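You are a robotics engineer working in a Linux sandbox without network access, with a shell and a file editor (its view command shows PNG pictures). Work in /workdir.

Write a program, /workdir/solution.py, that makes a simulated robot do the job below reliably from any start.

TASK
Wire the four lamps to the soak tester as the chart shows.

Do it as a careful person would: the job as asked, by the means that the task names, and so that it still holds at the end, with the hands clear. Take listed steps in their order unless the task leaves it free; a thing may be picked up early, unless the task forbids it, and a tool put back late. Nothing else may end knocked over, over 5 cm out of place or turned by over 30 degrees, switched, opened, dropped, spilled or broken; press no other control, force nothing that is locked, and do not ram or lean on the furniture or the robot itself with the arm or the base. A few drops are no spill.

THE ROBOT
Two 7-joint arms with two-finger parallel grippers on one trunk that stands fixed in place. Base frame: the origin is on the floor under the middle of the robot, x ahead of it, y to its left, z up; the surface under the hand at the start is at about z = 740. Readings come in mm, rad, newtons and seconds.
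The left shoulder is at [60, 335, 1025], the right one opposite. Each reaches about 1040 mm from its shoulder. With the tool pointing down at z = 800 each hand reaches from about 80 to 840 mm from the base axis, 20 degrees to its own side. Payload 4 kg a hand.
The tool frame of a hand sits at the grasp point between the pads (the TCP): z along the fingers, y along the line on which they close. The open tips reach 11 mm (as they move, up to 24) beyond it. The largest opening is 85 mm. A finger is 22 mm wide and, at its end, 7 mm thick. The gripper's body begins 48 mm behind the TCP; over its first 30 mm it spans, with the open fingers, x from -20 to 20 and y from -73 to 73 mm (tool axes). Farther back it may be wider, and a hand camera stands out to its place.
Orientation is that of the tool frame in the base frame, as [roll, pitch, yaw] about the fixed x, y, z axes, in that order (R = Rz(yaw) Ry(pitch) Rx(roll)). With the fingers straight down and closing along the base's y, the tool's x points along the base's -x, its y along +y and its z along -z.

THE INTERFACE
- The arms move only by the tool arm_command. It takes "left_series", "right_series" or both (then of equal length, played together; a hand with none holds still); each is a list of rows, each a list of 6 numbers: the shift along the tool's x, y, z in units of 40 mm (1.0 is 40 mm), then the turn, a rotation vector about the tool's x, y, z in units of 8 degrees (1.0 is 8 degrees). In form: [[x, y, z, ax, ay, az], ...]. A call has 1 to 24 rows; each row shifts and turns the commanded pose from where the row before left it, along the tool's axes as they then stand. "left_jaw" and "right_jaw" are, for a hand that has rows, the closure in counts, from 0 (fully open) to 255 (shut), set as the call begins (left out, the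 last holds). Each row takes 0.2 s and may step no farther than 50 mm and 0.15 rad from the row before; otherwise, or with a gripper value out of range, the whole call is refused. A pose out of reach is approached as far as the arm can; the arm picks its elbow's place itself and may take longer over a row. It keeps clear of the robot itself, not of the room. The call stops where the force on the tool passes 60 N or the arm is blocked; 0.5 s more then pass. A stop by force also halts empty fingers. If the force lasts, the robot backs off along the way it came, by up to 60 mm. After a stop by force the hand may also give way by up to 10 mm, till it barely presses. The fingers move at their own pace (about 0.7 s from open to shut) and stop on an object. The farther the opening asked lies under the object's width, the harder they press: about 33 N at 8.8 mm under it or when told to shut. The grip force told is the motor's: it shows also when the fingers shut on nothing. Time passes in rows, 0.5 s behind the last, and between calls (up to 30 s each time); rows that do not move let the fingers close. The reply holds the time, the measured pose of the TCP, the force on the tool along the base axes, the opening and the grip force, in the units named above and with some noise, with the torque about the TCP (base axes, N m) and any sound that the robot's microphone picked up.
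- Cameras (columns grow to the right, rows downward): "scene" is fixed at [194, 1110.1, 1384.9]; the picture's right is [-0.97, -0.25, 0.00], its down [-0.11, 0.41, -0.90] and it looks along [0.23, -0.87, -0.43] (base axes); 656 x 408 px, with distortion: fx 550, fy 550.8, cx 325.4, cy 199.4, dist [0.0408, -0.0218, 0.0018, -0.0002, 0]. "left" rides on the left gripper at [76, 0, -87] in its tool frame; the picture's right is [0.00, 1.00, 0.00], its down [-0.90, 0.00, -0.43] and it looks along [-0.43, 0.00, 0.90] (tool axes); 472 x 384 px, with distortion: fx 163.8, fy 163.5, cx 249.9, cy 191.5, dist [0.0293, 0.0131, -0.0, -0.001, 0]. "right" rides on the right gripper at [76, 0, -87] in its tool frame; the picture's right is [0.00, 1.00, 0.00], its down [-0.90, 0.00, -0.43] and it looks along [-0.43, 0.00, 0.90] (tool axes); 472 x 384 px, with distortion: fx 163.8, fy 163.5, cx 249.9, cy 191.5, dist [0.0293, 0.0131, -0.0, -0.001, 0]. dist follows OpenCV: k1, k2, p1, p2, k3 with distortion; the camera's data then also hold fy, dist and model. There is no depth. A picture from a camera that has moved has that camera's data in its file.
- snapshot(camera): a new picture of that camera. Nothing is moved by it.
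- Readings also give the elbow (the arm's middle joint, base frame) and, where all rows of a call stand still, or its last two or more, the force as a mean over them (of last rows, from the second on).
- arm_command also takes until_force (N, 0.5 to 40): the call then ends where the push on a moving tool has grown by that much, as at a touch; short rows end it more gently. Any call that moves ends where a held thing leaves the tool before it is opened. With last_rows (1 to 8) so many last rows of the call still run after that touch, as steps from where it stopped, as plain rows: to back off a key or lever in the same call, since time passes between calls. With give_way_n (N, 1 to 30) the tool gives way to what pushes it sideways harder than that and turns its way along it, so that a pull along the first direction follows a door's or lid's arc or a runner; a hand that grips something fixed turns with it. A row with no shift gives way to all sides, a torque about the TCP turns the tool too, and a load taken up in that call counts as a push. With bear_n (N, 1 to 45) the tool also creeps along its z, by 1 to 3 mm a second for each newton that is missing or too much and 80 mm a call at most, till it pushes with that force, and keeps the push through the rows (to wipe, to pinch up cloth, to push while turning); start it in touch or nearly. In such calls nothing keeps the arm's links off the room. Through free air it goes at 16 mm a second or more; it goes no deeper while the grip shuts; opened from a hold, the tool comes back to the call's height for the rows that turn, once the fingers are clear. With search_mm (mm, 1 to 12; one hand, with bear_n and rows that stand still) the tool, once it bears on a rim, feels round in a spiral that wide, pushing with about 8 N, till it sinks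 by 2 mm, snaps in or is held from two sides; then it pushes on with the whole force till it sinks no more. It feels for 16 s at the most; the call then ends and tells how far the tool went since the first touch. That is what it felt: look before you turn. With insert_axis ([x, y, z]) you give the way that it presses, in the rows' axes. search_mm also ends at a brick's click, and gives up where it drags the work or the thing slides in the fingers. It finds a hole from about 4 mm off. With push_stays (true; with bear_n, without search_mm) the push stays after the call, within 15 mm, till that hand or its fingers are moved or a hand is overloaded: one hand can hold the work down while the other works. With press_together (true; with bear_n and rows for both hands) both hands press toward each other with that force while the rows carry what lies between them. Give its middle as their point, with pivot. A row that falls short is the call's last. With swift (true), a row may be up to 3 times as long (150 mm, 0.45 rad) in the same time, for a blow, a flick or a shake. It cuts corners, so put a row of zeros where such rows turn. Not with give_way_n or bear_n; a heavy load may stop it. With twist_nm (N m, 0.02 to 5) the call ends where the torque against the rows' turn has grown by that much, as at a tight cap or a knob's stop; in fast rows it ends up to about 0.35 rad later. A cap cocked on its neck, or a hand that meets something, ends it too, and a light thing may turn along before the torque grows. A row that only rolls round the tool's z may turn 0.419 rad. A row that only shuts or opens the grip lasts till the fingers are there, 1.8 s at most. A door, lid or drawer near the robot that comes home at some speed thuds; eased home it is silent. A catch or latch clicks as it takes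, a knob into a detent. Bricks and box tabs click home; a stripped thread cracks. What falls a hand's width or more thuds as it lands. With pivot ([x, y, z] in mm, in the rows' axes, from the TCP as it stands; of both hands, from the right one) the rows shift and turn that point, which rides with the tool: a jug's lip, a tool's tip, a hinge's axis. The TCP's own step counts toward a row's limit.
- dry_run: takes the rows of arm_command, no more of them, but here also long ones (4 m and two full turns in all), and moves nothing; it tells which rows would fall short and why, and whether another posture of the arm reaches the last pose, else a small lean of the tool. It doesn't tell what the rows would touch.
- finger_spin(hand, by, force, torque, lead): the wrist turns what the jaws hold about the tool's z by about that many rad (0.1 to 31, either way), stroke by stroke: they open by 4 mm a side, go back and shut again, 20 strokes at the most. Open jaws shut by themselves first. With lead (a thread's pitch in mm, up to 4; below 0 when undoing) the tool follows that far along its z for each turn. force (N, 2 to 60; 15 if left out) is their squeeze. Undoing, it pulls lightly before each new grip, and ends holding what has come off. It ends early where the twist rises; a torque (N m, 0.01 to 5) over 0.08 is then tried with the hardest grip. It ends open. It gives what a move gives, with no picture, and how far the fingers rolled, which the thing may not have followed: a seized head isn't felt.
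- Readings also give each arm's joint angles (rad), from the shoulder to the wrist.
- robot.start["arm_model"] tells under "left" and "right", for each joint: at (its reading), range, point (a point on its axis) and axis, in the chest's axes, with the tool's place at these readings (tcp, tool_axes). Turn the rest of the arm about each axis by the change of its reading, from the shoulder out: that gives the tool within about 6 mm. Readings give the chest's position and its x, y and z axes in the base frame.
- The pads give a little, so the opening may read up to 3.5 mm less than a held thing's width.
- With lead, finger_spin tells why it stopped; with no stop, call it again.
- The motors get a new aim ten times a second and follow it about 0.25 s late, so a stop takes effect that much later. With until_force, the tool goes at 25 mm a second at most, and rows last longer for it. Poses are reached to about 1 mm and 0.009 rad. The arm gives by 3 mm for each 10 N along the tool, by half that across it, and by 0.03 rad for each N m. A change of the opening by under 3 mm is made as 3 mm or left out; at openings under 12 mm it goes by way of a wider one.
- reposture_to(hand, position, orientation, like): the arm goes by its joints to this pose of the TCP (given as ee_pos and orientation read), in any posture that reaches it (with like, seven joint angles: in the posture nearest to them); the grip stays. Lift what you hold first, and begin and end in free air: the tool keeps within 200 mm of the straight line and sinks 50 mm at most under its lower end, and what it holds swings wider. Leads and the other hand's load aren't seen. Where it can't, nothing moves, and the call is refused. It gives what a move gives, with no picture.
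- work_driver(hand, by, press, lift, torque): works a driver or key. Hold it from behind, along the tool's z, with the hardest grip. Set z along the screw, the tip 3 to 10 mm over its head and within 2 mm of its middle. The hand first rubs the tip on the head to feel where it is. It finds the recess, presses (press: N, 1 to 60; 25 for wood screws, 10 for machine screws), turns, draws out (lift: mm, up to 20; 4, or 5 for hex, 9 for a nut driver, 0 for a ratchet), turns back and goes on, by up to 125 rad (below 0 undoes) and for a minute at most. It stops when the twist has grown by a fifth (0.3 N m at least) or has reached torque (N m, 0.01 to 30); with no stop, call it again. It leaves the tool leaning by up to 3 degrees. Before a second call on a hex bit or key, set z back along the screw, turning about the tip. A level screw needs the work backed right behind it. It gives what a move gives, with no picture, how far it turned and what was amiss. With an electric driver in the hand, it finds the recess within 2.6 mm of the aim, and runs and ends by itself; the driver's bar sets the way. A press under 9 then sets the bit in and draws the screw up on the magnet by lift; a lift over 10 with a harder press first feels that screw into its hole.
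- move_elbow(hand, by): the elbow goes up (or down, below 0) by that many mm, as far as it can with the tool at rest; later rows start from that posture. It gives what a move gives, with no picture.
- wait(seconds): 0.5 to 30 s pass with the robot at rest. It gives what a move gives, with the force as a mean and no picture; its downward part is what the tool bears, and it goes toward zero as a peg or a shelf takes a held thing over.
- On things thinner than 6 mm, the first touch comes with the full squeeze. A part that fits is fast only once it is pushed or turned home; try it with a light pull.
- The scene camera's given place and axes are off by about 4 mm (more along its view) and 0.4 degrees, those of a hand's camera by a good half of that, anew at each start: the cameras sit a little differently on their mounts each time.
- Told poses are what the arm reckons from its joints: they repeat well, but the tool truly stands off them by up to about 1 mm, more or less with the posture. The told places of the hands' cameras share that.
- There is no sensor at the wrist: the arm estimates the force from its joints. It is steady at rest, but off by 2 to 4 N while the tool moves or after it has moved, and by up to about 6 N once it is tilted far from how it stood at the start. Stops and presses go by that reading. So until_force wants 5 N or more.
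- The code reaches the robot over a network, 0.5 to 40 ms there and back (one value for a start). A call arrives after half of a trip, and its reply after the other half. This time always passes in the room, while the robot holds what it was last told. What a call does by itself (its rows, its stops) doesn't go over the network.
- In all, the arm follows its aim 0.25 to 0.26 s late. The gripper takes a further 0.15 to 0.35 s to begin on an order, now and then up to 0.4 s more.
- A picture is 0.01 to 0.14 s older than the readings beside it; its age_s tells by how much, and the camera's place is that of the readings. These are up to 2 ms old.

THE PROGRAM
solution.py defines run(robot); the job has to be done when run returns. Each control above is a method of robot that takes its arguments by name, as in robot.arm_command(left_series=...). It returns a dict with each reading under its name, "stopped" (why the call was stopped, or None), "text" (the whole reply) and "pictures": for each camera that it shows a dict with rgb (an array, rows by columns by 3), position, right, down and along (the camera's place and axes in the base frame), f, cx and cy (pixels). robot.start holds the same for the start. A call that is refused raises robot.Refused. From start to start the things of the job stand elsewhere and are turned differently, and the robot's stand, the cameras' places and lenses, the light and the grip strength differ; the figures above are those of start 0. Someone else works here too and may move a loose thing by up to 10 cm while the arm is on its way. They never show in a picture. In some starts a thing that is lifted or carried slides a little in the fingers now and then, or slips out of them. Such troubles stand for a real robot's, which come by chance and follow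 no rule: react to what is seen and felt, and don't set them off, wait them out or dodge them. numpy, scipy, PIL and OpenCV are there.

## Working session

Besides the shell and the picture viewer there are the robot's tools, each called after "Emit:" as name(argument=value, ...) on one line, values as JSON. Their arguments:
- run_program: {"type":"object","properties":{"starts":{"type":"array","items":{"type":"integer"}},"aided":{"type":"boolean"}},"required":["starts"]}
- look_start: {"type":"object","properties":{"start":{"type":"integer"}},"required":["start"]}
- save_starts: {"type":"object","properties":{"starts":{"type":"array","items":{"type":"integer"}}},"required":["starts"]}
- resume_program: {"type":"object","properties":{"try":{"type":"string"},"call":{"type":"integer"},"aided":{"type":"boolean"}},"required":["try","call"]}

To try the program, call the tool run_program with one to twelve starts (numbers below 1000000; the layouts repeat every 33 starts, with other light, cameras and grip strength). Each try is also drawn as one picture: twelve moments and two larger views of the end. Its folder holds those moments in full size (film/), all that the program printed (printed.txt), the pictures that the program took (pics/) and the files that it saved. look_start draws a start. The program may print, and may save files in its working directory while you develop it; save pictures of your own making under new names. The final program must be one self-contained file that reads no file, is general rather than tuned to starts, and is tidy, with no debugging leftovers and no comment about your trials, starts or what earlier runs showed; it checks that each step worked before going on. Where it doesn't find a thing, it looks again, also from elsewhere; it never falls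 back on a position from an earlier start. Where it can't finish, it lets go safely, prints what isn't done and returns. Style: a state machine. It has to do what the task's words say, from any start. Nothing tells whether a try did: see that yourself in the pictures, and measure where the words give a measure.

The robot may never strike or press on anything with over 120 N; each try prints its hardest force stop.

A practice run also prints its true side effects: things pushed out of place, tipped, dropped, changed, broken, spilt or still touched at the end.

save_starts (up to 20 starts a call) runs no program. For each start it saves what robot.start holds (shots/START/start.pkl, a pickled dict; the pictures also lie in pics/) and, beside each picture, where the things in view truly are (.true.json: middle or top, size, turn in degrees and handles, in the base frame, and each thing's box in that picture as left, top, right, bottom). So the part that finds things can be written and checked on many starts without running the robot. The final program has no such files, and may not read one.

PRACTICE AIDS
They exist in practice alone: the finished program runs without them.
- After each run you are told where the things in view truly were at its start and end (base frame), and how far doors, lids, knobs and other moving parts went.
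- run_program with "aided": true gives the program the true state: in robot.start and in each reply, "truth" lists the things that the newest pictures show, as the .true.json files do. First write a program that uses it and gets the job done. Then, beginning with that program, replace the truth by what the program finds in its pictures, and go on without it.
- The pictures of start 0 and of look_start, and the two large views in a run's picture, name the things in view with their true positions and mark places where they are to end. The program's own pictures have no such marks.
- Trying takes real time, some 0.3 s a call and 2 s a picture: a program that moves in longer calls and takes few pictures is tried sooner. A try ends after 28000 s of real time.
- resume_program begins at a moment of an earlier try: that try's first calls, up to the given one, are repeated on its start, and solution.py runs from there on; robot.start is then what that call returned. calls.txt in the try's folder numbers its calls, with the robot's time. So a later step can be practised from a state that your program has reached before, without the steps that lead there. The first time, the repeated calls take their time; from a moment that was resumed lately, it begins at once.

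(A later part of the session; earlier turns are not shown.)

```bash
cd /workdir && cat src/d_plugs.py
```

```text
# ---------------------------------------------------------------- the plugs

# How far a plug may differ from a guess at it: along and about its own x, y and z.
LYING_FLAT = (8, 8, 0, 0, 0, 0.5)
LYING_ANYHOW = (8, 8, 4, 0.1, 0.1, 0.5)
UP_OR_DOWN = (0, 1, 5, 0, 0, 0)
LENGTHWISE = (5, 1, 0, 0, 0, 0)
GOOD_FIT = 0.17


@dataclass(eq=False)
class Plug:
    colour: str
    pose: Pose
    misfit: float

    @property
    def box(self):
        return self.pose, np.array([BODY_HALF_LENGTH + PIN_LENGTH, BODY_HALF_WIDTH, BODY_HALF_WIDTH])

    def is_near(self, other, distance):
        return self.colour == other.colour and np.linalg.norm(self.pose.p - other.pose.p) < distance


def outline_gaps(pose, camera, rays):
    """How far each ray passes outside a plug's body, sleeve, cable end and pin."""
    rays = rays @ pose.R
    slant, gaps = np.abs(rays), []
    for middle, length, width in ((0, BODY_HALF_LENGTH, BODY_HALF_WIDTH), (-20, 5, 3.1), (-29, 4, 1.9), (20, 5, 2.3)):
        moment = np.abs(np.cross(pose.inward(camera) - (middle, 0, 0), rays))
        reach = slant[:, [1, 2, 0]] * (width, length, width) + slant[:, [2, 0, 1]] * (width, width, length)
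        gaps.append(((moment - reach) / np.sqrt(1.000001 - rays ** 2)).max(1))
    return gaps


def window_round(view, pose):
    """The part of a picture in which a plug at that pose appears."""
    corners = view.project(pose.outward(lattice((-32, 26), (-14, 14), (-14, 14))))
    (left, top), (right, bottom) = np.maximum([corners.min(0), corners.max(0) + 1], 0).astype(int)
    return np.s_[top:min(bottom, view.last_row), left:right]


def set_aside(view, colour, pose):
    """Takes a plug that is in its socket out of its colour's map, lest it pass for a loose one."""
    window = window_round(view, pose)
    tint = view.tints[colour][window]
    gaps = np.minimum.reduce(outline_gaps(pose, view.pose.p, view.rays[window].reshape(-1, 3)))
    own = tint * (gaps < 3.5).reshape(tint.shape)
    view.tints.setdefault("seated", np.zeros_like(view.tints[colour]))[window] += own
    tint -= own


def cable_cover(view, plug, points):
    """The share of the points, given in the plug's frame, at which a lead shows that is not the plug itself."""
    places = plug.pose.outward(points)
    distances = np.linalg.norm(places - view.pose.p, axis=1)
    gaps = np.minimum.reduce(outline_gaps(plug.pose, view.pose.p, (places - view.pose.p) / distances[:, None])[:3])
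    itself = (gaps < 1.5 * distances / view.focal[0]) | ((points[:, 0] < -25) & (np.abs(points[:, 1]) < 8))
    return np.mean(sum(view.sample(tint, places) * ~(itself & (colour == plug.colour))
                       for colour, tint in view.tints.items()))


class Outline:
    """The pixels of one view round a plug that is supposed at a pose."""

    def __init__(self, view, colour, pose):
        self.camera = view.pose.p
        self.grain = view.pose.inward(pose.p)[2] / view.focal[0]
        window = window_round(view, pose)
        rays = view.rays[window].reshape(-1, 3)
        others = sum(tint[window] for name, tint in view.tints.items() if name != colour).ravel()
        body, sleeve, _, pin = outline_gaps(pose, self.camera, rays)
        near = (np.minimum(np.minimum(body, sleeve), pin + 3) < 4 + self.grain) & (others < 0.1)
        self.rays, self.seen = rays[near], view.tints[colour][window].ravel()[near]

    def errors(self, pose, swell=0.0):
        body, sleeve, cable, pin = (gap / self.grain for gap in outline_gaps(pose, self.camera, self.rays))
        inside = swell - np.minimum(body, np.minimum(sleeve, cable))
        if pose.inward(self.camera)[0] > BODY_HALF_LENGTH:
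            inside = np.minimum(inside, swell + pin)
        return 0.5 + 0.5 * np.tanh(1.3 * inside) - self.seen


def fit_plug(views, colour, guess, freedom):
    """The plug that suits the views best; `freedom` is how far it may shift and turn in the guess's axes."""
    spread = np.r_[freedom, 0.3]
    for _ in range(2):
        outlines = [Outline(view, colour, guess) for view in views]
        area = sum(outline.seen.sum() for outline in outlines)
        if area < 20:
            return Plug(colour, guess, np.inf)

        def errors(unknowns):
            values = unknowns * spread
            pose = guess @ Pose(values[:3], turn(values[3:6]))
            return pose, np.concatenate([outline.errors(pose, values[6]) for outline in outlines])

        best = least_squares(lambda unknowns: np.r_[errors(unknowns)[1] / 0.4, unknowns], np.zeros(7),
                             ftol=1e-3, max_nfev=15).x
        guess, left_over = errors(best)
    return Plug(colour, guess, (np.sum(left_over ** 2) + 0.16 * best[6] ** 2) / area)


def find_plugs(view, rig, colour):
    """The plugs of that colour that lie on the bench, the clearest first."""
    xs, ys = np.arange(BENCH_FRONT, -4, 2.0), np.arange(-BENCH_HALF_WIDTH, BENCH_HALF_WIDTH, 2.0)
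    spots = rig.frame.outward(lattice(xs, ys, [BODY_HALF_WIDTH])).reshape(len(xs), len(ys), 3)
    bulk = cv2.GaussianBlur(view.sample(view.tints[colour], spots) * view.sees(spots), (0, 0), 3.2)
    peaks = (bulk > 0.5) & (bulk == cv2.dilate(bulk, np.ones((9, 9), np.uint8)))
    plugs = []
    for spot in spots[peaks][np.argsort(-bulk[peaks])[:6]]:
        trials = [level_pose(spot, heading) for heading in np.arange(0, 180, 12) * DEG]
        along = max(trials, key=lambda pose: view.sample(
            view.tints[colour], pose.outward(lattice(range(-21, 22, 3), (-3, 0, 3), [0]))).sum())
        plugs.append(min((fit_plug([view], colour, level_pose(spot, along.heading + flip), LYING_FLAT)
                          for flip in (0, np.pi)), key=lambda plug: plug.misfit))
    distinct = []
    for plug in sorted(plugs, key=lambda plug: plug.misfit):
        if rig.frame.inward(plug.pose.p)[0] < -2 and not any(plug.is_near(other, 10) for other in distinct):
            distinct.append(plug)
    return distinct
```

```bash
cd /workdir && cat src/e_plan.py
```

```text
# ---------------------------------------------------------------- planning

@dataclass(eq=False)
class Grip:
    """A way to hold a plug."""

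    tool: Pose        # in the plug's frame
    opening: float
    gaps: tuple       # the least and the greatest gap that show a good hold
    plugs_in: bool    # whether the plug can be pushed home like this, or only laid elsewhere
    cost: float

    @cached_property
    def hand(self):
        """Points on the open hand, in the plug's frame."""
        half = self.opening / 2
        # Sections along the tool's z: the half width in x, and from where to where they span in y.
        sections = np.array([(TIP_REACH, 11, half, half + 7), (18, 11, half, half + 14), (-2, 13, half, half + 24),
                             (-23, 15, half, half + 33), (-48, 19, 0, half / 2 + 53), (-78, 20, 0, 71),
                             (-96, 35, 0, 38), (-150, 40, 0, 40)])
        between = np.linspace(sections[:-1], sections[1:], 5).reshape(-1, 4)
        points = [lattice(np.linspace(-x, x, 5), np.outer((-1, 1), np.linspace(inner, outer, 5)).ravel(), [z])
                  for z, x, inner, outer in between]
        return self.tool.outward(np.vstack(points + [lattice(np.linspace(-55, 100, 12), (-20, 0, 20), (-80, -110))]))

    @property
    def along(self):
        """How far ahead of the plug's middle the finger tips are."""
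        return self.tool.outward((0, 0, TIP_REACH))[0]

    def clutter(self, view, plug):
        """A cost for the cables that lie across the grip, between the fingers and under them."""
        def covered(inner, outer, height):
            across = np.linspace(inner, outer, 4)
            points = self.tool.outward(lattice(range(-12, 13, 2), np.r_[-across, across], [TIP_REACH - 2]))
            return cable_cover(view, plug, np.c_[points[:, :2], np.full(len(points), height)])

        half = self.opening / 2
        passes_over = self.hand[:, 2].min() + BODY_HALF_WIDTH > 3
        return (40 * covered(0, half - 6, BODY_HALF_WIDTH)
                + (8 if passes_over else 25) * (covered(half - 5, half, -2) + covered(half, half + 9, -3)))


def all_grips():
    grips = []
    for along, lean, rise, cost in ((-3, 12, 1.5, 0.0), (-3, 22, 1.5, 0.5), (-3, 32, 1.2, 1.0), (-3, 7, 4.5, 1.5),
                                    (-10, 12, 1.5, 1.5), (9, 10, 1.5, 1.0), (3, -20, 1.5, 1.0), (-28, 5, 1.2, 3.0)):
        height = (rise - BODY_HALF_WIDTH + TIP_REACH * np.cos(lean * DEG)
                  + FINGER_HALF_WIDTH * abs(np.sin(lean * DEG)))
        tool = tool_pose((along - TIP_REACH * np.sin(lean * DEG), 0, height), 0, lean * DEG)
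        on_body = along > -BODY_HALF_LENGTH
        grips.append(Grip(tool, 23, (11, 15) if on_body else (2, 10), on_body and along < 0, cost))
    for heading in (-90 * DEG, 90 * DEG):
        # By the two ends of the body: the finger tips pass just over the pin and the sleeve.
        tool = tool_pose((0, 0, 0), heading, 30 * DEG) @ Pose((0, 0, -TIP_REACH - 3.8))
        grips.append(Grip(tool, 42, (27, 40), False, 3.0))
    half_turn = Pose(R=turn(UP * np.pi))
    return grips + [replace(grip, tool=grip.tool @ half_turn, cost=grip.cost + 2) for grip in grips]


@dataclass(eq=False)
class Errand:
    """One plug's way into a socket or, without a socket, to a better place on the bench."""

    plug: Plug
    arm: Arm
    grip: Grip
    goal: Pose
    socket: int = None

    @property
    def grasp(self):
        return self.plug.pose @ self.grip.tool

    @property
    def arrival(self):
        return self.goal @ self.grip.tool

    @property
    def twist(self):
        return abs(self.arm.winding(self.arrival) - self.arm.winding(self.grasp))


class Bench:
    """What is known of the work, and the choice of what to do next."""

    def __init__(self, rig, arms):
        self.rig, self.arms = rig, arms
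        self.grips = all_grips()
        self.home_joints = {}
        self.wanted = {}       # socket: colour, from the chart
        self.wired = set()     # the sockets whose plugs are home
        self.loose = []
        self.overview = None
        self.tried = []        # the errands that did not fill a socket

    def stance(self, arm, x, y, z, heading, lean):
        """A pose in the rig frame, given for the left arm and mirrored for the right; angles in degrees."""
        return self.rig.frame @ tool_pose((x, arm.side * y, z), arm.side * heading * DEG, lean * DEG)

    def home(self, arm):
        return self.stance(arm, -185, 70, 270, 0, 14)

    def rest(self, arm):
        beside = self.stance(arm, -200, 510, 260, 50, 0)
        return Pose((400, *beside.p[1:]), beside.R)

    def lifted(self, pose, height=SAFE_HEIGHT):
        return pose.at_height(max(pose.p[2], self.rig.bench + height))

    def other(self, arm):
        return self.arms[arm is self.arms[0]]

    def open_sockets(self, colour):
        return [socket for socket in sorted(set(self.wanted) - self.wired) if self.wanted[socket] == colour]

    def passable(self, arm, path):
        """Whether the arm can follow the path from home, over the bench and clear of the resting arm."""
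        foreseen = arm.foresee(self.home_joints[arm], path)
        if foreseen is None:
            return False
        resting = self.rest(self.other(arm)).outward(lattice([20], [0], range(-310, 1, 60)))
        return (np.abs(self.rig.frame.inward(foreseen[1])[:, 1]).max() < BENCH_HALF_WIDTH - 70
                and np.linalg.norm(foreseen[1][:, None] - resting, axis=2).min() > 150)

    def has_room(self, errand):
        """Whether the hand fits between the boxes and the other plugs at both ends of the errand."""
        plugs = [plug for plug in self.loose if not plug.is_near(errand.plug, 8)]
        plugs += [Plug(self.wanted[socket], self.rig.seat(socket), 0.0) for socket in self.wired]
        hand = np.vstack([pose.outward(errand.grip.hand) for pose in (errand.plug.pose, errand.goal)])
        return clearance(hand, self.rig.boxes()) > 3 and clearance(hand, [plug.box for plug in plugs]) > 1.5

    def feasible(self, errand):
        return self.has_room(errand) and self.passable(errand.arm, [
            self.lifted(errand.grasp), errand.grasp, self.lifted(errand.grasp),
            self.lifted(errand.arrival), errand.arrival])

    def deliveries(self, plug, grips):
        """The ways of putting that plug straight into its lead's next socket."""
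        socket = self.open_sockets(plug.colour)[0]
        return [Errand(plug, arm, grip, self.rig.seat(socket), socket)
                for arm, grip in itertools.product(self.arms, grips) if grip.plugs_in]

    def better_places(self, plug):
        """Free places for the plug, the best first: out of the wired leads' way, and within reach."""
        frame, view = self.rig.frame, self.overview
        here = frame.inverse() @ plug.pose
        anchor = here.outward((-130, 0, 0))
        others = [frame.inward(other.pose.p) for other in self.loose if not other.is_near(plug, 8)]
        tethers = [self.rig.places[socket] for socket in self.wired if self.wanted[socket] == plug.colour]
        leads = sum(tint * (0.3 if colour == plug.colour else 1.0) for colour, tint in view.tints.items())
        patch = lattice(range(-45, 41, 4), range(-32, 33, 4), [0])
        places = []
        for spot in lattice(range(-285, -104, 30), range(-270, 271, 30), [BODY_HALF_WIDTH]):
            way, pull = np.linalg.norm(spot - here.p), spot - anchor
            if way < 45 or np.linalg.norm(pull) < 110 or any(np.linalg.norm(spot - end) > LEAD_SPAN for end in tethers):
                continue
            swing = wrap(np.arctan2(pull[1], pull[0]) - here.heading)
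            place = frame @ level_pose(spot, here.heading + swing / 2)
            trail = np.linspace(anchor, spot, 20)
            crowding = sum(3 * ramp(np.linalg.norm(spot - other), 75, 40)
                           + ramp(np.linalg.norm(trail - other, axis=1).min(), 50, 20) for other in others)
            places.append((way / 250 + abs(spot[1]) / 300 + abs(swing) / 3 + 2 * ramp(spot[0], -270, -120)
                           + crowding + 30 * view.sample(leads, place.outward(patch)).mean(), place))
        reachable = (place for _, place in sorted(places, key=lambda entry: entry[0])[:60]
                     if any(errand.twist < np.pi and self.feasible(errand)
                            for errand in self.deliveries(replace(plug, pose=place), self.grips[:1])))
        return list(itertools.islice(reachable, 10))

    def options(self, plug, view):
        """All errands for that plug, each with its cost."""
        tried = [errand.grip for errand in self.tried if errand.plug.is_near(plug, 15)]
        trouble = {grip: grip.cost + grip.clutter(view, plug) + 3 * tried.count(grip) for grip in self.grips}
        # Wired leads come to lie over the loose plugs: first before the tester, later all over the bench.
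        x, y, _ = self.rig.frame.inward(plug.pose.p)
        delay = np.hypot(x, y / 4) / 6 + 8 * max(len(tried) - 1, 0) + 200 * max(plug.misfit - GOOD_FIT / 2, 0)
        ports = set(range(len(PORT_Y)))
        early = 60 * (self.open_sockets(plug.colour)[0] not in ports and not ports <= self.wired)
        in_the_way = x > -130 and abs(y) < 140
        options = [(early + 4 * (errand.twist > 190 * DEG), errand) for errand in self.deliveries(plug, self.grips)]
        options += [(3.0 + (0 if in_the_way else early), Errand(plug, arm, grip, plug.pose))
                    for arm, grip in itertools.product(self.arms, self.grips)]
        return [(delay + trouble[errand.grip] + cost, errand) for cost, errand in options]

    def choose(self, plugs, view, arm):
        """The most promising errand for one of the plugs, by that arm if it is all the same; or None."""
        options = [option for plug in plugs for option in self.options(plug, view)]
        places = {}
        for _, errand in sorted(options, key=lambda option: option[0] + 0.3 * (option[1].arm is not arm)):
            if not self.feasible(errand):
                continue
            if errand.socket is not None:
                return errand
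            if errand.plug not in places:
                places[errand.plug] = self.better_places(errand.plug)
            for shift in (replace(errand, goal=place) for place in places[errand.plug]):
                if shift.twist < np.pi and self.feasible(shift):
                    return shift
        return None
```

```bash
cd /workdir && cat src/f_main.py; cat dev/hook.py
```

```text
# ---------------------------------------------------------------- the job

class State(Enum):
    FIND_RIG = auto()
    MEASURE_RIG = auto()
    READ_CHART = auto()
    SURVEY = auto()
    INSPECT = auto()
    GRASP = auto()
    CARRY = auto()
    INSERT = auto()
    LET_GO = auto()
    LAY_DOWN = auto()
    CHECK = auto()
    RECOVER = auto()
    FINISH = auto()
    DONE = auto()


class Wiring:
    """The state machine: each state is the method of its name, which returns the next state."""

    MOST_ROUNDS, MOST_TROUBLES = 60, 40

    def __init__(self, robot):
        self.robot = robot
        self.arms = [Arm(robot, "left"), Arm(robot, "right")]
        self.rig = self.bench = None
        self.errand = self.close_view = None
        self.held = None          # the pose of the plug in the tool frame
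        self.checked = False      # whether the sockets have been looked over since a lead was last moved
        self.rounds = self.idle_rounds = 0

    def run(self):
        state, troubles = State.FIND_RIG, 0
        while state is not State.DONE:
            try:
                state = getattr(self, state.name.lower())()
            except (Hindered, self.robot.Refused) as trouble:
                print(f"{state.name}: {trouble}")
                troubles += 1
                state = State.RECOVER if troubles < self.MOST_TROUBLES else State.FINISH

    # ------------------------------------------------------------ helpers

    def go_home(self):
        arm = self.arm
        arm.move(self.bench.lifted(arm.aim), self.bench.home(arm))
        arm.reposture(self.bench.home_joints.setdefault(arm, arm.joints))

    def engage(self, arm):
        """Gives that arm the room over the bench."""
        if arm is not self.arm:
            self.go_home()
            self.arm.move(self.bench.rest(self.arm))
            self.arm = arm
            self.go_home()

    def take_stance(self, poses):
        """Goes to the first of the poses that the arm can get to; tells whether there is one."""
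        for pose in poses:
            if self.bench.passable(self.arm, [pose]):
                self.arm.move(pose)
                return True
        return False

    def look(self):
        arm = self.arm
        view = View(self.robot.snapshot(camera=arm.name)["pictures"][arm.name], arm.mount)
        if arm.white is not None:
            view.white = arm.white
        view.balance(self.rig.frame.outward(lattice(range(-320, -10, 12), range(-500, 501, 12), [0])))
        arm.white = view.white
        return view

    def look_for_leads(self, loose_only=True):
        view = self.look()
        view.sort_colours(self.rig.frame)
        for socket in self.bench.wired if loose_only else ():
            set_aside(view, self.bench.wanted[socket], self.rig.seat(socket))
        return view

    def find_loose(self, view):
        """The plugs on the bench, no more of each colour than it has sockets left."""
        counts = {colour: len(self.bench.open_sockets(colour)) for colour in HUES}
        return [plug for colour, count in counts.items() if count
                for plug in find_plugs(view, self.rig, colour)[:count] if plug.misfit < 2 * GOOD_FIT]

    def before_socket(self, distance, rise=0.0):
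        """The tool's pose with the held plug that far from being home."""
        return self.errand.goal @ Pose((-distance, 0, rise)) @ self.held.inverse()

    # ------------------------------------------------------------ states

    def find_rig(self):
        pictures = list(self.robot.start["pictures"].values())
        for lean in (10, 20, 0):
            views = [View(picture) for picture in pictures]
            for view in views:
                view.balance(lattice(range(400, 540, 10), range(-300, 301, 20), [BENCH_HEIGHT]))
            frame = locate_rig(views)
            if frame is not None:
                self.rig = Rig(frame)
                self.bench = Bench(self.rig, self.arms)
                return State.MEASURE_RIG
            for arm in self.arms:
                arm.move(tool_pose((430, arm.side * 180, 1060), 0, lean * DEG))
            pictures = [self.robot.snapshot(camera=arm.name)["pictures"][arm.name] for arm in self.arms]
        print("The tester and the lamps were not found.")
        return State.FINISH

    def measure_rig(self):
        bench, looks = self.bench, []
        bench.other(self.arm).move(bench.rest(bench.other(self.arm)))
        for stances in (((-85, 10, 150, 0, 34), (-60, 130, 140, 40, 20), (-40, 250, 150, 10, 30), (-45, 350, 145, 30, 28)),
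                        ((-45, -20, 145, 10, 28), (-45, 180, 145, 5, 28), (-30, 310, 145, 15, 25))):
            for arm in (self.arm, bench.other(self.arm)):
                self.engage(arm)
                self.go_home()
                for stance in stances:
                    if self.take_stance([bench.stance(arm, *stance)]):
                        looks.append((arm, self.look()))
                        self.rig.measure(looks, 10 if len(self.rig.sightings) > 3 else 22)
            if self.rig.times_seen().min() >= 2:
                return State.READ_CHART
        if self.rig.times_seen().sum() >= 12:
            return State.READ_CHART
        print("The sockets were not found.")
        return State.FINISH

    def read_chart(self):
        for stance in ((50, 20, 330, 0, 54), (20, 20, 320, 0, 58), (60, -20, 350, 10, 50)):
            self.go_home()
            self.take_stance([self.bench.stance(self.arm, *stance)])
            chart = read_chart(self.look_for_leads(), self.rig)
            if chart:
                self.bench.wanted = {socket: colour for colour, sockets in chart.items() for socket in sockets}
                return State.SURVEY
        print("The chart could not be read.")
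        return State.FINISH

    def survey(self):
        bench = self.bench
        self.go_home()
        complete = len(bench.wired) == len(bench.wanted)
        if "pop" in self.arm.sounds or (not self.checked and (complete or self.idle_rounds)):
            return State.CHECK
        self.rounds += 1
        if complete or self.rounds > self.MOST_ROUNDS or self.idle_rounds > 2:
            return State.FINISH
        for x, y, limit in ((-185, 0, GOOD_FIT), (-185, -150, GOOD_FIT), (-185, 280, GOOD_FIT), (-110, 0, 2 * GOOD_FIT)):
            if self.take_stance([bench.stance(self.arm, x, y, 270, 0, 10)]):
                bench.overview = self.look_for_leads()
                bench.loose = [plug for plug in self.find_loose(bench.overview) if plug.misfit < limit]
                self.errand = bench.choose(bench.loose, bench.overview, self.arm)
                if self.errand:
                    self.idle_rounds = 0
                    return State.INSPECT
        self.idle_rounds += 1
        self.engage(bench.other(self.arm))
        return State.SURVEY

    def inspect(self):
        """Looks down on the chosen plug from near by, and chooses the grip anew."""
        bench, plug = self.bench, self.errand.plug
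        self.engage(self.errand.arm)
        poses = [tool_pose(plug.pose.p, heading, 10 * DEG)
                 for heading in (self.errand.grasp.heading + np.pi, 0, self.arm.side * np.pi / 2, np.pi)]
        self.take_stance(bench.lifted(pose.shifted(-pose.R @ CAMERA_PLACE * (1, 1, 0))) for pose in poses)
        view = self.close_view = self.look_for_leads()
        found = self.find_loose(view)
        again = [other for other in found if other.is_near(plug, 20) and other.misfit < max(GOOD_FIT, 1.2 * plug.misfit)]
        if not again:
            raise Hindered(f"the {plug.colour} plug is not where it was seen")
        found = [other for other in found if other.misfit < GOOD_FIT]
        bench.loose = found + [old for old in bench.loose
                               if old is not plug and not any(old.is_near(new, 20) for new in found)]
        errand = bench.choose(again[:1], view, self.arm)
        if errand is None:
            raise Hindered(f"there is no way to take the {plug.colour} plug")
        self.errand = errand
        return State.GRASP

    def grasp(self):
        bench, errand = self.bench, self.errand
        arm, grip, colour = errand.arm, errand.grip, errand.plug.colour
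        self.engage(arm)
        tight = clearance(errand.plug.pose.outward(grip.hand), self.rig.boxes()) < 15
        hover = errand.grasp.shifted((95 if tight else 60) * UP)
        arm.move(bench.lifted(hover), hover, opening=grip.opening)
        view = self.look_for_leads()
        seen = fit_plug([view], colour, errand.plug.pose, LYING_FLAT)
        if seen.misfit > 2 * GOOD_FIT or not seen.is_near(errand.plug, 10):
            raise Hindered(f"the {colour} plug is not where it was seen")
        pose = fit_plug([self.close_view, view], colour, errand.plug.pose, LYING_ANYHOW).pose
        if pose.p[2] < errand.plug.pose.p[2] + 4:
            pose = pose.at_height(errand.plug.pose.p[2])
        errand.plug = replace(errand.plug, pose=level_pose(pose.p, pose.heading))
        if not tight:
            arm.move(errand.grasp.shifted(22 * UP), step=20)
        if arm.press(errand.grasp, 8, step=4.5) and arm.pose.p[2] > errand.grasp.p[2] + 5:
            raise Hindered(f"the fingers met something beside the {colour} plug")
        self.checked = False
        arm.set_opening(0)
        if not grip.gaps[0] < arm.gap < grip.gaps[1]:
            raise Hindered(f"the fingers shut to {arm.gap:.0f} mm on the {colour} plug")
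        self.held = Pose(arm.pose.inward(errand.plug.pose.p) * (1, 0, 1), grip.tool.R.T)
        return State.CARRY

    def carry(self):
        bench, errand, arm = self.bench, self.errand, self.arm
        nose = lattice(np.arange(errand.grip.along + 10, 31, 2), (-5, 0, 5), [3])
        if cable_cover(self.close_view, errand.plug, nose) > 0.02:
            # A cable over the plug's nose would be taken along: slip out from under it first.
            arm.move(arm.aim.shifted(2 * UP - (32 - errand.grip.along) * errand.plug.pose.R[:, 0]), step=8)
        if errand.socket is None:
            arm.move(arm.aim.shifted(70 * UP), errand.arrival.shifted(70 * UP), errand.arrival.shifted(20 * UP), step=18)
            return State.LAY_DOWN
        height = SAFE_HEIGHT if errand.socket < len(PORT_Y) else 210
        path = [bench.lifted(arm.aim, height), bench.lifted(self.before_socket(60), height)]
        if not bench.passable(arm, path):
            path = [bench.lifted(arm.aim), bench.lifted(self.before_socket(60))]
        arm.move(*path, self.before_socket(30), step=25)
        return State.INSERT

    def insert(self):
        arm, colour = self.arm, self.errand.plug.colour
        for attempt, rise in enumerate((0, 3.5, -3.5)):
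            view = self.look_for_leads(loose_only=False)
            view.last_row = view.rgb.shape[0]
            expected = arm.pose @ self.held
            from_behind = expected.inward(view.pose.p)[0] < 0
            seen = fit_plug([view], colour, expected, UP_OR_DOWN if from_behind else LENGTHWISE)
            ahead, _, above = expected.inward(seen.pose.p)
            if seen.misfit > 2 * GOOD_FIT or max(abs(ahead), abs(above)) > 7 or not 11 < arm.gap < 15:
                raise Hindered(f"the {colour} plug has slid in the fingers")
            rise -= above * (abs(above) > 2)
            arm.move(self.before_socket(PIN_LENGTH + 7, rise), step=8)
            snaps = arm.sounds.count("snap")
            arm.press(self.before_socket(2, rise), 12)
            arm.press(self.before_socket(-13, rise), 25)
            if arm.sounds.count("snap") > snaps:
                return State.LET_GO
            arm.move(self.before_socket(30, rise), self.before_socket(30), step=8)
        raise Hindered(f"the {colour} plug did not go into {self.rig.name(self.errand.socket)}")

    def let_go(self):
        arm, errand = self.arm, self.errand
        self.held = self.errand = None
        arm.follow([Pose(arm.pose.p, arm.aim.R)], 8, 0)
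        arm.set_opening(errand.grip.opening)
        clear = arm.aim @ Pose((0, 0, -60))
        arm.move(clear, clear.shifted(-50 * errand.goal.R[:, 0]), step=20)
        if not self.is_home(self.look_for_leads(loose_only=False), errand.socket):
            return State.CHECK
        self.bench.wired.add(errand.socket)
        return State.SURVEY

    def is_home(self, view, socket):
        seat = self.rig.seat(socket)
        plug = fit_plug([view], self.bench.wanted[socket], seat, LENGTHWISE)
        return plug.misfit < 1.5 * GOOD_FIT and np.linalg.norm(plug.pose.p - seat.p) < 3.5

    def lay_down(self):
        arm, errand = self.arm, self.errand
        arm.press(errand.arrival, 8)
        self.held = self.errand = None
        arm.set_opening(errand.grip.opening)
        self.bench.tried.append(errand)
        return State.SURVEY

    def check(self):
        """Looks at every socket from near by."""
        bench, home = self.bench, set()
        for arm in (self.arm, bench.other(self.arm)):
            self.engage(arm)
            self.go_home()
            arm.sounds = ""
            for x, y, heading in ((-50, -20, 0), (-20, 130, 10), (-50, 270, 15)):
                stance = bench.stance(arm, x, y, SAFE_HEIGHT, heading, 15)
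                if self.take_stance([stance]):
                    view = self.look_for_leads(loose_only=False)
                    home |= {socket for socket in set(bench.wanted) - home
                             if np.linalg.norm(self.rig.seat(socket).p - stance.p) < 170 and self.is_home(view, socket)}
        bench.wired, self.checked = home, True
        return State.SURVEY

    def recover(self):
        arm, errand, held = self.arm, self.errand, self.held
        self.held = self.errand = None
        if errand is None:
            return State.FINISH if not self.bench else State.SURVEY if self.bench.wanted else State.MEASURE_RIG
        self.bench.tried.append(errand)
        if held is not None and arm.gap > 2:
            plug = self.rig.frame.inverse() @ arm.pose @ held
            back = self.rig.frame.R[:, 0] * min(-110 - plug.p[0], 0)
            arm.follow([arm.aim.shifted(back)], 15, 0)
            arm.press(arm.aim.at_height(errand.grasp.p[2] + 3), 8, step=4.5)
        arm.set_opening(errand.grip.opening)
        return State.SURVEY

    def finish(self):
        for socket in sorted(set(self.bench.wanted) - self.bench.wired):
            print(f"Not done: the {self.bench.wanted[socket]} lead is not in {self.rig.name(socket)}.")
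        return State.DONE


def run(robot):
    Wiring(robot).run()


# ---- development wrapper
import pickle as _pk, time as _tm, traceback as _tb, builtins as _bi
_OUT = []
def _say(*a): _OUT.append(' '.join(str(x) for x in a))
def print(*a): _say('!!', *a); _bi.print(*a)
def _f(v, n=1): return '[' + ' '.join(f'{x:.{n}f}' for x in v) + ']'
def _ps(p): return _f(p.p) + _f(Rotation.from_matrix(p.R).as_euler('xyz', degrees=True))
class _Spy:
    def __init__(s, robot):
        s._r = robot; s.start = robot.start; s.Refused = robot.Refused; s.log = []; s.last = robot.start; s.n = 0; s.tag = ''; s.truth = None
    def __getattr__(s, name):
        fn = getattr(s._r, name)
        def call(**kw):
            s.n += 1
            try: rep = fn(**kw)
            except s.Refused as e:
                _say(f'  #{s.n} {name} REFUSED {e}'); raise
            if name == 'snapshot':
                cam = kw['camera']; pic = dict(rep['pictures'][cam])
                pic['rgb'] = cv2.imencode('.png', pic['rgb'])[1]
                s.truth = rep.get('truth')
                s.log.append(dict(tag=s.tag, n=s.n, cam=cam, pic=pic, truth=rep.get('truth'), fits=[], rep={k: v for k, v in s.last.items() if k not in ('pictures', 'truth', 'text')}))
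                _say(f'  #{s.n} pic {len(s.log)-1} {cam}')
            elif name != 'dry_run':
                s.last = rep
                h = kw.get('hand') or ('left' if 'left_series' in kw else 'right')
                std = ('clock', '_ee_pos', '_orientation', '_contact_force', '_moment', '_finger_gap', '_finger_force', '_joint angles', '_elbow', 'chest', 'joints allow', 'mean force', 'stops so far')
                extra = [l[:110] for l in rep['text'].split('\n') if not any(k in l.split(':')[0] for k in std)]
                o = ' '.join(f'{k[-5:]}={v}' for k, v in kw.items() if 'series' not in k and k not in ('position', 'orientation', 'like', 'hand'))
                p = W.rig.frame.inward(rep[h + '_ee_pos']) if W.rig else rep[h + '_ee_pos']
                _say(f"  #{s.n} t{rep['clock']:.0f} {h[0]} {name if name!='arm_command' else len(kw[h+'_series'])} {o} p{_f(p)} F{_f(rep[h+'_contact_force'],0)} g{rep[h+'_finger_gap']} {' | '.join(extra)}")
            return rep
        return call
def _wrap_state(name):
    fn = getattr(Wiring, name)
    def g(self):
        e = self.errand
        SPY.tag = name + (f' {e.plug.colour} {e.socket}' if e else '')
        _say(name.upper(), *((e.plug.colour, e.socket, e.arm.name, 'grip', self.bench.grips.index(e.grip), 'k', _ps(self.rig.frame.inverse() @ e.plug.pose), '->', _ps(self.rig.frame.inverse() @ e.goal) if e.socket is None else '') if e and name in ('inspect', 'grasp') else ()))
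        if self.rig: SPY.extra['rig'] = (self.rig.frame.p, self.rig.frame.R, self.rig.places, {a.name: (a.mount.p, a.mount.R) for a in self.arms})
        if name == 'read_chart': _say(' rig', _ps(self.rig.frame), self.rig.times_seen())
        return fn(self)
    setattr(Wiring, name, g)
for _s in State:
    if _s is not State.DONE: _wrap_state(_s.name.lower())
_fit, _find = fit_plug, find_plugs
def _truth(colour, pose):
    T = [o for o in SPY.truth or [] if o['name'] == colour + ' plug']
    if not T: return ''
    o = min(T, key=lambda o: np.linalg.norm(pose.p - o['centre']))
    return f"truth {_f(pose.inward(o['centre']))} tilt {o['tilt']}"
def fit_plug(views, colour, guess, freedom):
    r = _fit(views, colour, guess, freedom)
    if freedom is not LYING_FLAT:
        _say(f'   fit {colour} {r.misfit:.3f} d{_ps(guess.inverse() @ r.pose)}', _truth(colour, guess))
        SPY.log[-1]['fits'].append((colour, guess.p, guess.R, r.pose.p, r.pose.R, r.misfit))
    return r
def find_plugs(view, rig, colour):
    r = _find(view, rig, colour)
    _say(f'   found {colour}', ' | '.join(f'{p.misfit:.2f}{_f(rig.frame.inward(p.pose.p),0)}h{p.pose.heading/DEG:.0f}' for p in r[:3]))
    for p in r[:3]: SPY.log[-1]['fits'].append((colour, p.pose.p, p.pose.R, p.pose.p, p.pose.R, p.misfit))
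    return r
def run(robot):
    global SPY, W
    SPY = _Spy(robot); SPY.extra = {}
    try:
        W = Wiring(SPY); W.run()
        SPY.tag = 'end'; SPY.snapshot(camera=W.arm.name)
        print('wired', len(W.bench.wired), 'rounds', W.rounds, 't', SPY.last['clock'])
    except Exception: print('CRASH', _tb.format_exc())
    finally:
        _pk.dump(dict(log=SPY.log, extra=SPY.extra), open('log.pkl', 'wb')); open('log.txt', 'w').write('\n'.join(_OUT) + '\n')
```

```bash
cd /workdir && cat src/c_vision.py; cat dev/env.py dev/sm.py dev/ov.py dev/cr.py dev/lg.py; ls runs; ls runs/013* | head -30; nproc
```

```text
# ---------------------------------------------------------------- pictures

class View:
    """A picture with the pose of the camera that took it."""

    def __init__(self, picture, mount=None):
        self.rgb = np.asarray(picture["rgb"], np.float32)
        self.told = Pose(picture["position"],
                         np.column_stack([picture[axis] for axis in ("right", "down", "along")]))
        self.pose = self.told @ (mount or Pose())
        self.focal = np.array([picture["f"], picture.get("fy", picture["f"])])
        self.centre = np.array([picture["cx"], picture["cy"]])
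        self.dist = np.array(picture.get("dist", np.zeros(5)), float)
        self.last_row = self.rgb.shape[0] - 1 if mount is None else CLEAR_ROWS
        self.white = np.full(3, 110.0, np.float32)
        self.tints = {}

    def distort(self, flat):
        k1, k2, p1, p2, k3 = self.dist
        x, y = flat[..., 0], flat[..., 1]
        r2 = x * x + y * y
        gain = 1 + r2 * (k1 + r2 * (k2 + r2 * k3))
        return np.stack([x * gain + 2 * p1 * x * y + p2 * (r2 + 2 * x * x),
                         y * gain + 2 * p2 * x * y + p1 * (r2 + 2 * y * y)], -1)

    def project(self, points, pose=None):
        local = (pose or self.pose).inward(points)
        flat = np.clip(local[..., :2] / np.maximum(local[..., 2:], 1e-3), -1.6, 1.6)
        return self.distort(flat) * self.focal + self.centre

    def flatten(self, pixels):
        """Pixels as undistorted coordinates at unit distance."""
        bent = (np.asarray(pixels, float) - self.centre) / self.focal
        flat = bent
        for _ in range(8):
            flat = flat + 0.7 * (bent - self.distort(flat))
        return flat

    @cached_property
    def rays(self):
        """The direction in which each pixel looks."""
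        rows, columns = np.indices(self.rgb.shape[:2])
        rays = np.dstack([self.flatten(np.dstack([columns, rows])), np.ones(rows.shape)]) @ self.pose.R.T
        return rays / np.linalg.norm(rays, axis=2, keepdims=True)

    def sees(self, points):
        column, row = np.moveaxis(self.project(points), -1, 0)
        return (column > 1) & (column < self.rgb.shape[1] - 2) & (row > 1) & (row < self.last_row)

    def sample(self, image, points):
        """The image's values at a row or a grid of points in space."""
        pixels = self.project(points).astype(np.float32)
        values = cv2.remap(image, pixels.reshape(len(pixels), -1, 2), None, cv2.INTER_LINEAR)
        return values.reshape(pixels.shape[:-1] + image.shape[2:])

    def balance(self, bench):
        """Takes the colour of the bench, at those of the points that are in view, as grey."""
        seen = bench[self.sees(bench)]
        if len(seen) > 30:
            self.white = np.maximum(np.median(self.sample(self.rgb, seen), 0), 10).astype(np.float32)

    @property
    def grey(self):
        return (self.rgb / self.white)[..., :2].mean(2)

    def sort_colours(self, frame):
        """Works out how much of each pixel shows each lead's colour, from 0 to 1."""
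        balanced = cv2.GaussianBlur(self.rgb / self.white, (0, 0), 0.6)
        hue, saturation, value = cv2.split(cv2.cvtColor(balanced, cv2.COLOR_RGB2HSV))
        camera, rays = frame.inward(self.pose.p), self.rays @ frame.R
        front = camera - rays * min(camera[0], -1.0) / np.maximum(rays[..., :1], 1e-6)
        on_tester = (np.abs(front[..., 1]) < LAMP_Y[1] - LAMP_HALF_WIDTH) & (front[..., 2] > -4)
        for colour, wanted in HUES.items():
            # The tester's housing is a dull blue itself.
            dull = np.where(on_tester, 0.40, 0.16) if colour == "blue" else 0.16
            off_hue = np.abs((hue - wanted + 180) % 360 - 180)
            chroma = (saturation * value * ramp(off_hue, 26, 18)
                      * ramp(saturation, dull, dull + 0.12)).astype(np.float32)
            full = cv2.dilate(chroma, cv2.getStructuringElement(cv2.MORPH_ELLIPSE, (5, 5)))
            self.tints[colour] = ramp(chroma / np.maximum(full, 0.3), 0.2, 0.8)


# ---------------------------------------------------------------- the rig

def rig_pattern():
    """Points of the rig, and how much lighter than average they look."""
    rows = []
    for y in LAMP_Y:
        rows += [(x, y + dy, LAMP_HEIGHT, 0.85) for x, dy in ((50, 0), (20, 0), (80, 0), (50, 30), (50, -30))]
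        rows += [(0, y + dy, 15, 0.15) for dy in (-38, 0, 38)]
        rows += [(-25, y + dy, 0, -0.15) for dy in (-38, 20, 38)]
    for y in (-100, -50, 0, 50, 100):
        rows += [(0, y, 15, -0.55), (0, y, 50, -0.55), (-25, y, 0, -0.15),
                 (15, y, TESTER_HEIGHT, -0.15), (100, y, TESTER_HEIGHT, -0.15)]
    for y in (400, -400):
        rows += [(50, y, LAMP_HEIGHT, -0.25), (0, y, 15, -0.15)]
    rows = np.array(rows, float)
    return rows[:, :3], rows[:, 3]


def locate_rig(views):
    """The rig's rough frame, from the dark tester between the light lamps, or None."""
    points, weights = rig_pattern()
    greys = [cv2.GaussianBlur(view.grey, (0, 0), 1) for view in views]

    def scores(trials):
        placed = np.einsum("tij,pj->tpi", turn(np.outer(trials[:, 2], UP)), points)
        placed += np.c_[trials[:, :2], np.full(len(trials), BENCH_HEIGHT)][:, None]
        total = 0
        for view, grey in zip(views, greys):
            light = view.sample(grey, placed)
            total = total + ((light > 0.42) * (np.clip(light, 0.5, 1.8) - 1.15)) @ weights
        return total / len(views)

    trials = lattice(np.arange(450, 900, 15), np.arange(-240, 241, 15), np.arange(-20, 21, 5) * DEG)
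    for spacing in (4.0, 1.2, 0.0):
        found = np.concatenate([scores(part) for part in np.array_split(trials, 8)])
        best = trials[np.argmax(found)]
        trials = best + lattice(*[range(-5, 6)] * 3) * (1, 1, DEG / 4) * spacing
    return level_pose((best[0], best[1], BENCH_HEIGHT), best[2]) if found.max() > 8 else None


def upright_patch(view, frame, middle, half_width, half_height, grain):
    """The grey picture of an upright rectangle on the rig's front, seen square on."""
    across = np.arange(half_width, -half_width - grain / 2, -grain)
    down = np.arange(half_height, -half_height - grain / 2, -grain)
    offsets = np.stack(np.broadcast_arrays(0.0, across[None], down[:, None]), -1)
    return view.sample(view.grey, middle + offsets @ frame.R.T)


def spot_socket(view, frame, expected, ringed, leeway):
    """The pixel of a socket within `leeway` of where it is expected, or None."""
    grain, half = 0.5, 16.0 if ringed else 9.0
    if not view.sees(expected + UP * half):
        return None
    span = np.arange(-half, half + grain / 2, grain)
    radius = np.hypot(span[None], span[:, None])
    model = ramp(radius, 2.0, 5.0) * (ramp(radius, 15.0, 11.0).clip(0.25) if ringed else 1.0)
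    patch = upright_patch(view, frame, expected, half + leeway, half + leeway, grain)
    match = cv2.matchTemplate(patch, model.astype(np.float32), cv2.TM_CCOEFF_NORMED)
    _, likeness, _, (column, row) = cv2.minMaxLoc(match)
    if likeness < 0.7 or patch[row:row + len(span), column:column + len(span)].std() < 0.04:
        return None
    return view.project(expected + frame.R @ (0.0, leeway - column * grain, leeway - row * grain))


class Rig:
    """The tester and the lamps.  Sockets 0 to 3 are the tester's, 4 to 7 the lamps', from the left."""

    DRAWING = lattice([0.0], PORT_Y + LAMP_Y, [SOCKET_Z])

    def __init__(self, frame):
        self.frame = frame
        self.places = self.DRAWING.copy()
        self.sightings = []

    @property
    def bench(self):
        return self.frame.p[2]

    def socket(self, index):
        return self.frame @ Pose(self.places[index])

    @staticmethod
    def name(index):
        return f"port {'ABCD'[index]}" if index < len(PORT_Y) else f"lamp {index - len(PORT_Y) + 1}"

    def seat(self, index):
        """The pose of a plug that is home in that socket."""
        return self.socket(index) @ Pose((-BODY_HALF_LENGTH, 0, 0))

    def boxes(self):
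        """The housings and the tabs that hold the lamps down, each as a pose and half its size."""
        rows = np.array([(80, 0, 0, 80, TESTER_HALF_WIDTH, TESTER_HEIGHT)]
                        + [(50, y, 0, 50, LAMP_HALF_WIDTH, LAMP_HEIGHT) for y in LAMP_Y]
                        + [(0, y, 0, 20, 9, 0) for y in LAMP_Y])
        return [(self.frame @ Pose(row[:3]), row[3:]) for row in rows]

    def times_seen(self):
        return np.bincount([index for _, _, index, _ in self.sightings], minlength=len(self.places))

    def measure(self, looks, leeway):
        """Fits the sockets' places and the hand cameras' mounts to (arm, view) pairs."""
        self.sightings = []
        for (arm, view), index in itertools.product(looks, range(len(self.places))):
            place = self.socket(index).p
            sight = self.frame.R.T @ (place - view.pose.p)
            if sight[0] > 0.5 * np.linalg.norm(sight):
                pixel = spot_socket(view, self.frame, place, index < len(PORT_Y), leeway)
                if pixel is not None:
                    self.sightings.append((arm, view, index, pixel))
        if len(self.sightings) < 3:
            return
        arms = list(dict.fromkeys(arm for arm, _ in looks))
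        spread = np.r_[30, 30, 1.0, 5 * DEG, [1.0, 2.0, 0.3] * len(LAMP_Y),
                       [2.0, 2.0, 3.0, 0.3 * DEG, 0.3 * DEG, 0.3 * DEG] * len(arms)]
        origin, heading = self.frame.at_height(BENCH_HEIGHT).p, self.frame.heading

        def unpack(unknowns):
            values = unknowns * spread
            places = self.DRAWING + np.r_[np.zeros(12), values[4:16]].reshape(-1, 3)
            mounts = {arm: Pose(v[:3], turn(v[3:])) for arm, v in zip(arms, values[16:].reshape(-1, 6))}
            return level_pose(origin + values[:3], heading + values[3]), places, mounts

        def misfit(unknowns):
            frame, places, mounts = unpack(unknowns)
            errors = np.concatenate([view.project(frame.outward(places[index]), view.told @ mounts[arm]) - pixel
                                     for arm, view, index, pixel in self.sightings]) / 0.35
            return np.r_[errors / (1 + errors ** 2 / 4) ** 0.25, unknowns]

        self.frame, self.places, mounts = unpack(least_squares(misfit, np.zeros(len(spread))).x)
        for arm, view in looks:
            arm.mount = mounts[arm]
            view.pose = view.told @ arm.mount
        self.sightings = [(arm, view, index, pixel) for arm, view, index, pixel in self.sightings
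                          if np.linalg.norm(view.project(self.socket(index).p) - pixel) < 1.5]

    def labels(self, index):
        """Pictures of the letter or digit that is printed by a socket, 24 pixels high."""
        offset, height = ((0, 0, 25.0), 22.0) if index < len(PORT_Y) else ((0, -33.5, 28.5), 24.0)
        middle = self.socket(index).outward(offset)
        return [upright_patch(view, self.frame, middle, height * 0.42, height * 0.55, height / 24)
                for _, view, seen, _ in self.sightings if seen == index and view.sees(middle + UP * height / 2)]


# ---------------------------------------------------------------- the chart

def chart_bar(view, colour):
    """The left and right end of the chart's bar of that colour, undistorted, or None."""
    mask = (view.tints[colour][:view.last_row] > 0.5).astype(np.uint8)
    count, parts = cv2.connectedComponents(mask)
    bars = []
    for part in range(1, count):
        points = view.flatten(np.argwhere(parts == part)[:, ::-1])
        if len(points) < 80:
            continue
        middle = points.mean(0)
        _, spread, (axis, _) = np.linalg.svd(points - middle, full_matrices=False)
        if spread[0] > 12 * spread[1] and abs(axis[0]) > 0.9:
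            half = axis * np.sign(axis[0]) * spread[0] * np.sqrt(3 / len(points))
            bars.append((len(points), [middle + half, middle - half]))
    return np.array(max(bars, key=lambda bar: bar[0])[1]) if bars else None


def read_chart(view, rig):
    """For each colour, the sockets whose labels match those at the ends of its bar, or None."""
    bars = {colour: chart_bar(view, colour) for colour in HUES}
    if any(ends is None for ends in bars.values()):
        return None
    # Lengths on the sheet are given for bars of 196 mm; the camera sees it upside down.
    colours = sorted(bars, key=lambda colour: -bars[colour][:, 1].mean())
    lines = 58.5 * np.arange(len(colours))
    to_picture, _ = cv2.findHomography(lattice(lines, [0, 196])[:, ::-1].copy(),
                                       np.vstack([bars[colour] for colour in colours]))

    def sign(x, y, height):
        sheet = np.stack(np.meshgrid(np.arange(-16, 17), np.arange(-17, 18)), -1) * height / 24 + (x, y)
        pixels = view.distort(cv2.perspectiveTransform(sheet, to_picture)) * view.focal + view.centre
        return cv2.remap(view.grey, pixels.astype(np.float32), None, cv2.INTER_LINEAR)

    matched = []
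    for x, height, sockets in ((-31, 36.0, range(0, 4)), (298, 29.0, range(4, 8))):
        labels = [rig.labels(index) for index in sockets]
        likeness = np.array([[max((cv2.matchTemplate(sign(x, y - 10, height), label, cv2.TM_CCOEFF_NORMED).max()
                                   for label in pictures), default=0.0) for pictures in labels] for y in lines])
        rows, columns = linear_sum_assignment(-likeness)
        if np.sort(likeness[rows, columns])[1] < 0.6:
            return None
        matched.append([sockets[column] for column in columns])
    return dict(zip(colours, zip(*matched)))


import sys,glob,time,pickle
sys.path.insert(0,'/workdir/dev'); sys.path.insert(0,'/workdir')
for f in sorted(glob.glob('/workdir/src/*.py')): exec(compile(open(f).read(),f,'exec'))
import lg
from show import grid
np.set_printoptions(precision=2,suppress=True,linewidth=170)
class FakeArm:
    def __init__(s,n): s.name=n; s.mount=Pose()
exec(open('/workdir/dev/draw.py').read())
def openrun(d):
    L=lg.load(d); p,R,places,m=L['extra']['rig']; rig=Rig(Pose(p,R)); rig.places=places
    arms={n:FakeArm(n) for n in m}
    for n in m: arms[n].mount=Pose(*m[n])
    bench=rig.frame.outward(lattice(np.arange(-320,-10,12),np.arange(-500,501,12),[0]))
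    def view(i,col=True):
        e=L['log'][i]; v=View(e['pic'],arms[e['cam']].mount)
        w=View([x for x in L['log'] if x['cam']==e['cam']][0]['pic'],Pose()); w.balance(bench); v.white=w.white
        v.balance(bench)
        if col: v.sort_colours(rig.frame)
        return v
    return L['log'],rig,view,arms
import sys,re
for d in sys.argv[1:]:
    print('==',d); cur=''; st=''
    for l in open(d+'/log.txt'):
        l=l.rstrip()
        if re.match('[A-Z]',l): st=l.split()[0]
        m=re.match(r'GRASP (\w+) (\w+) (\w+) grip (\d+) (\w+) \[(\S+) (\S+) \S+\]\[\S+ \S+ (\S+)\] -> ?(?:\[(\S+) (\S+) \S+\]\[\S+ \S+ (\S+)\])?',l)
        if m:
            print(cur); g=m.groups(); cur=f'{g[0][0]}>{g[1][0]} {g[2][0].upper()}{g[3]} ({float(g[5]):.0f},{float(g[6]):.0f},{float(g[7]):.0f})'+(f'->({float(g[8]):.0f},{float(g[9]):.0f},{float(g[10]):.0f})' if g[8] else '')
        m=re.search(r'#(\d+) pic (\d+)',l)
        if m and st=='GRASP' and '#' not in cur: cur+=f' #{m[1]}/p{m[2]}'
        m=re.search(r'truth (\[.*\]) tilt (\d+)',l)
        if m and st in('INSERT',): cur+=f' T{m[1]}{m[2]}'
        m=re.search(r'heard: (.*)',l)
        if m: cur+=f' {st[:3] if st!="INSERT" else ""}:{m[1][:12]}'
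        if l.startswith('!!'): cur+=' '+l[:100]
    print(cur)
# top-down (ortho) views of chosen pictures:  ov.py run scale ncols [tag|idx...]
exec(open('/workdir/dev/env.py').read())
def ortho(v,rig,s,x0=-335,x1=50,yh=420,z=6.5):
    xs=np.arange(x1,x0,-s); ys=np.arange(yh,-yh,-s)
    P=rig.frame.outward(lattice(xs,ys,[z])).reshape(len(xs),len(ys),3)
    return np.ascontiguousarray(v.sample(v.rgb,P).astype(np.uint8)[:,:,::-1])
if __name__=='__main__':
  ims=[]
  for d in sys.argv[1].split(','):
    L,rig,view,arms=openrun(d)
    sel=sys.argv[4:] or ['survey','end']; top=int(__import__('os').environ.get('TOP',999))
    for i,e in enumerate(L):
        if (e['tag'].split()[0] in sel and i<top) or str(i) in sel:
            im=ortho(view(i,False),rig,float(sys.argv[2])); cv2.putText(im,f"{d.split('start')[1]}:{i} {L[min(i+1,len(L)-1)]['tag']}",(5,im.shape[0]-8),0,0.5,(255,255,255),1); ims.append(im)
  cv2.imwrite('view/a.png',grid(ims,int(sys.argv[3])))
# crops round the fits: cr.py run scale ncols half [tag|idx...]
exec(open('/workdir/dev/env.py').read())
L,rig,view,arms=openrun(sys.argv[1]); sc=float(sys.argv[2]); H=int(sys.argv[4]); sel=sys.argv[5:]; ims=[]
for i,e in enumerate(L):
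    if (e['tag'].split()[0] in sel or str(i) in sel) and e['fits']:
        v=view(i); im=big(v,sc); c,gp,gR,p,R,m=e['fits'][0]
        if 'tint' in sel: im=cv2.resize((np.dstack([v.tints[c]]*3)*200).astype(np.uint8),None,fx=sc,fy=sc,interpolation=cv2.INTER_NEAREST)
        if 'raw' not in sel: draw_plug(im,v,Pose(gp,gR),sc,(255,255,255)); draw_plug(im,v,Pose(p,R),sc)
        u,w=(v.project(gp)*sc).astype(int); h=int(H*sc)
        im=cv2.copyMakeBorder(im,h,h,h,h,0)[max(w,0):w+2*h,max(u,0):u+2*h][::-1,::-1].copy()
        cv2.putText(im,f"{i} {e['tag']} {m:.2f}",(3,14),0,0.45,(255,255,255),1); ims.append(im)
cv2.imwrite('view/b.png',grid(ims,int(sys.argv[3])))
import pickle,cv2,numpy as np,sys
sys.path.insert(0,'/workdir/dev')
from show import grid
def load(d):
    L=pickle.load(open(d+'/log.pkl','rb'))
    for e in L['log']:
        e['pic']['rgb']=cv2.imdecode(e['pic']['rgb'],1)
    return L
if __name__=='__main__':
    L=load(sys.argv[1])['log']; sc=float(sys.argv[2]); n=int(sys.argv[3])
    idx=[int(a) for a in sys.argv[4:]] or range(len(L))
    ims=[]
    for i in idx:
        im=cv2.resize(L[i]['pic']['rgb'][::-1,::-1,::-1],None,fx=sc,fy=sc,interpolation=cv2.INTER_CUBIC)
        cv2.putText(im,f"{i} #{L[i]['n']} {L[i]['tag']}",(5,20),0,0.6,(255,0,255),2); ims.append(im)
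    cv2.imwrite('/workdir/view/a.png',grid(ims,n))
003_start0
004_start0
005_start0
006_start0
007_start0
008_start0
009_start0
009_start26
009_start27
010_start0
011_start0
012_start1
012_start10
012_start19
012_start2
012_start21
012_start4
013_start10
013_start2
013_start21
013_start23
013_start26
013_start4
runs/013_start10:
calls.txt
film
film.png
log.pkl
log.txt
pics
printed.txt
solution.py

runs/013_start2:
calls.txt
film
film.png
log.pkl
log.txt
pics
printed.txt
solution.py

runs/013_start21:
calls.txt
film
film.png
log.pkl
log.txt
pics
printed.txt
solution.py

2
```

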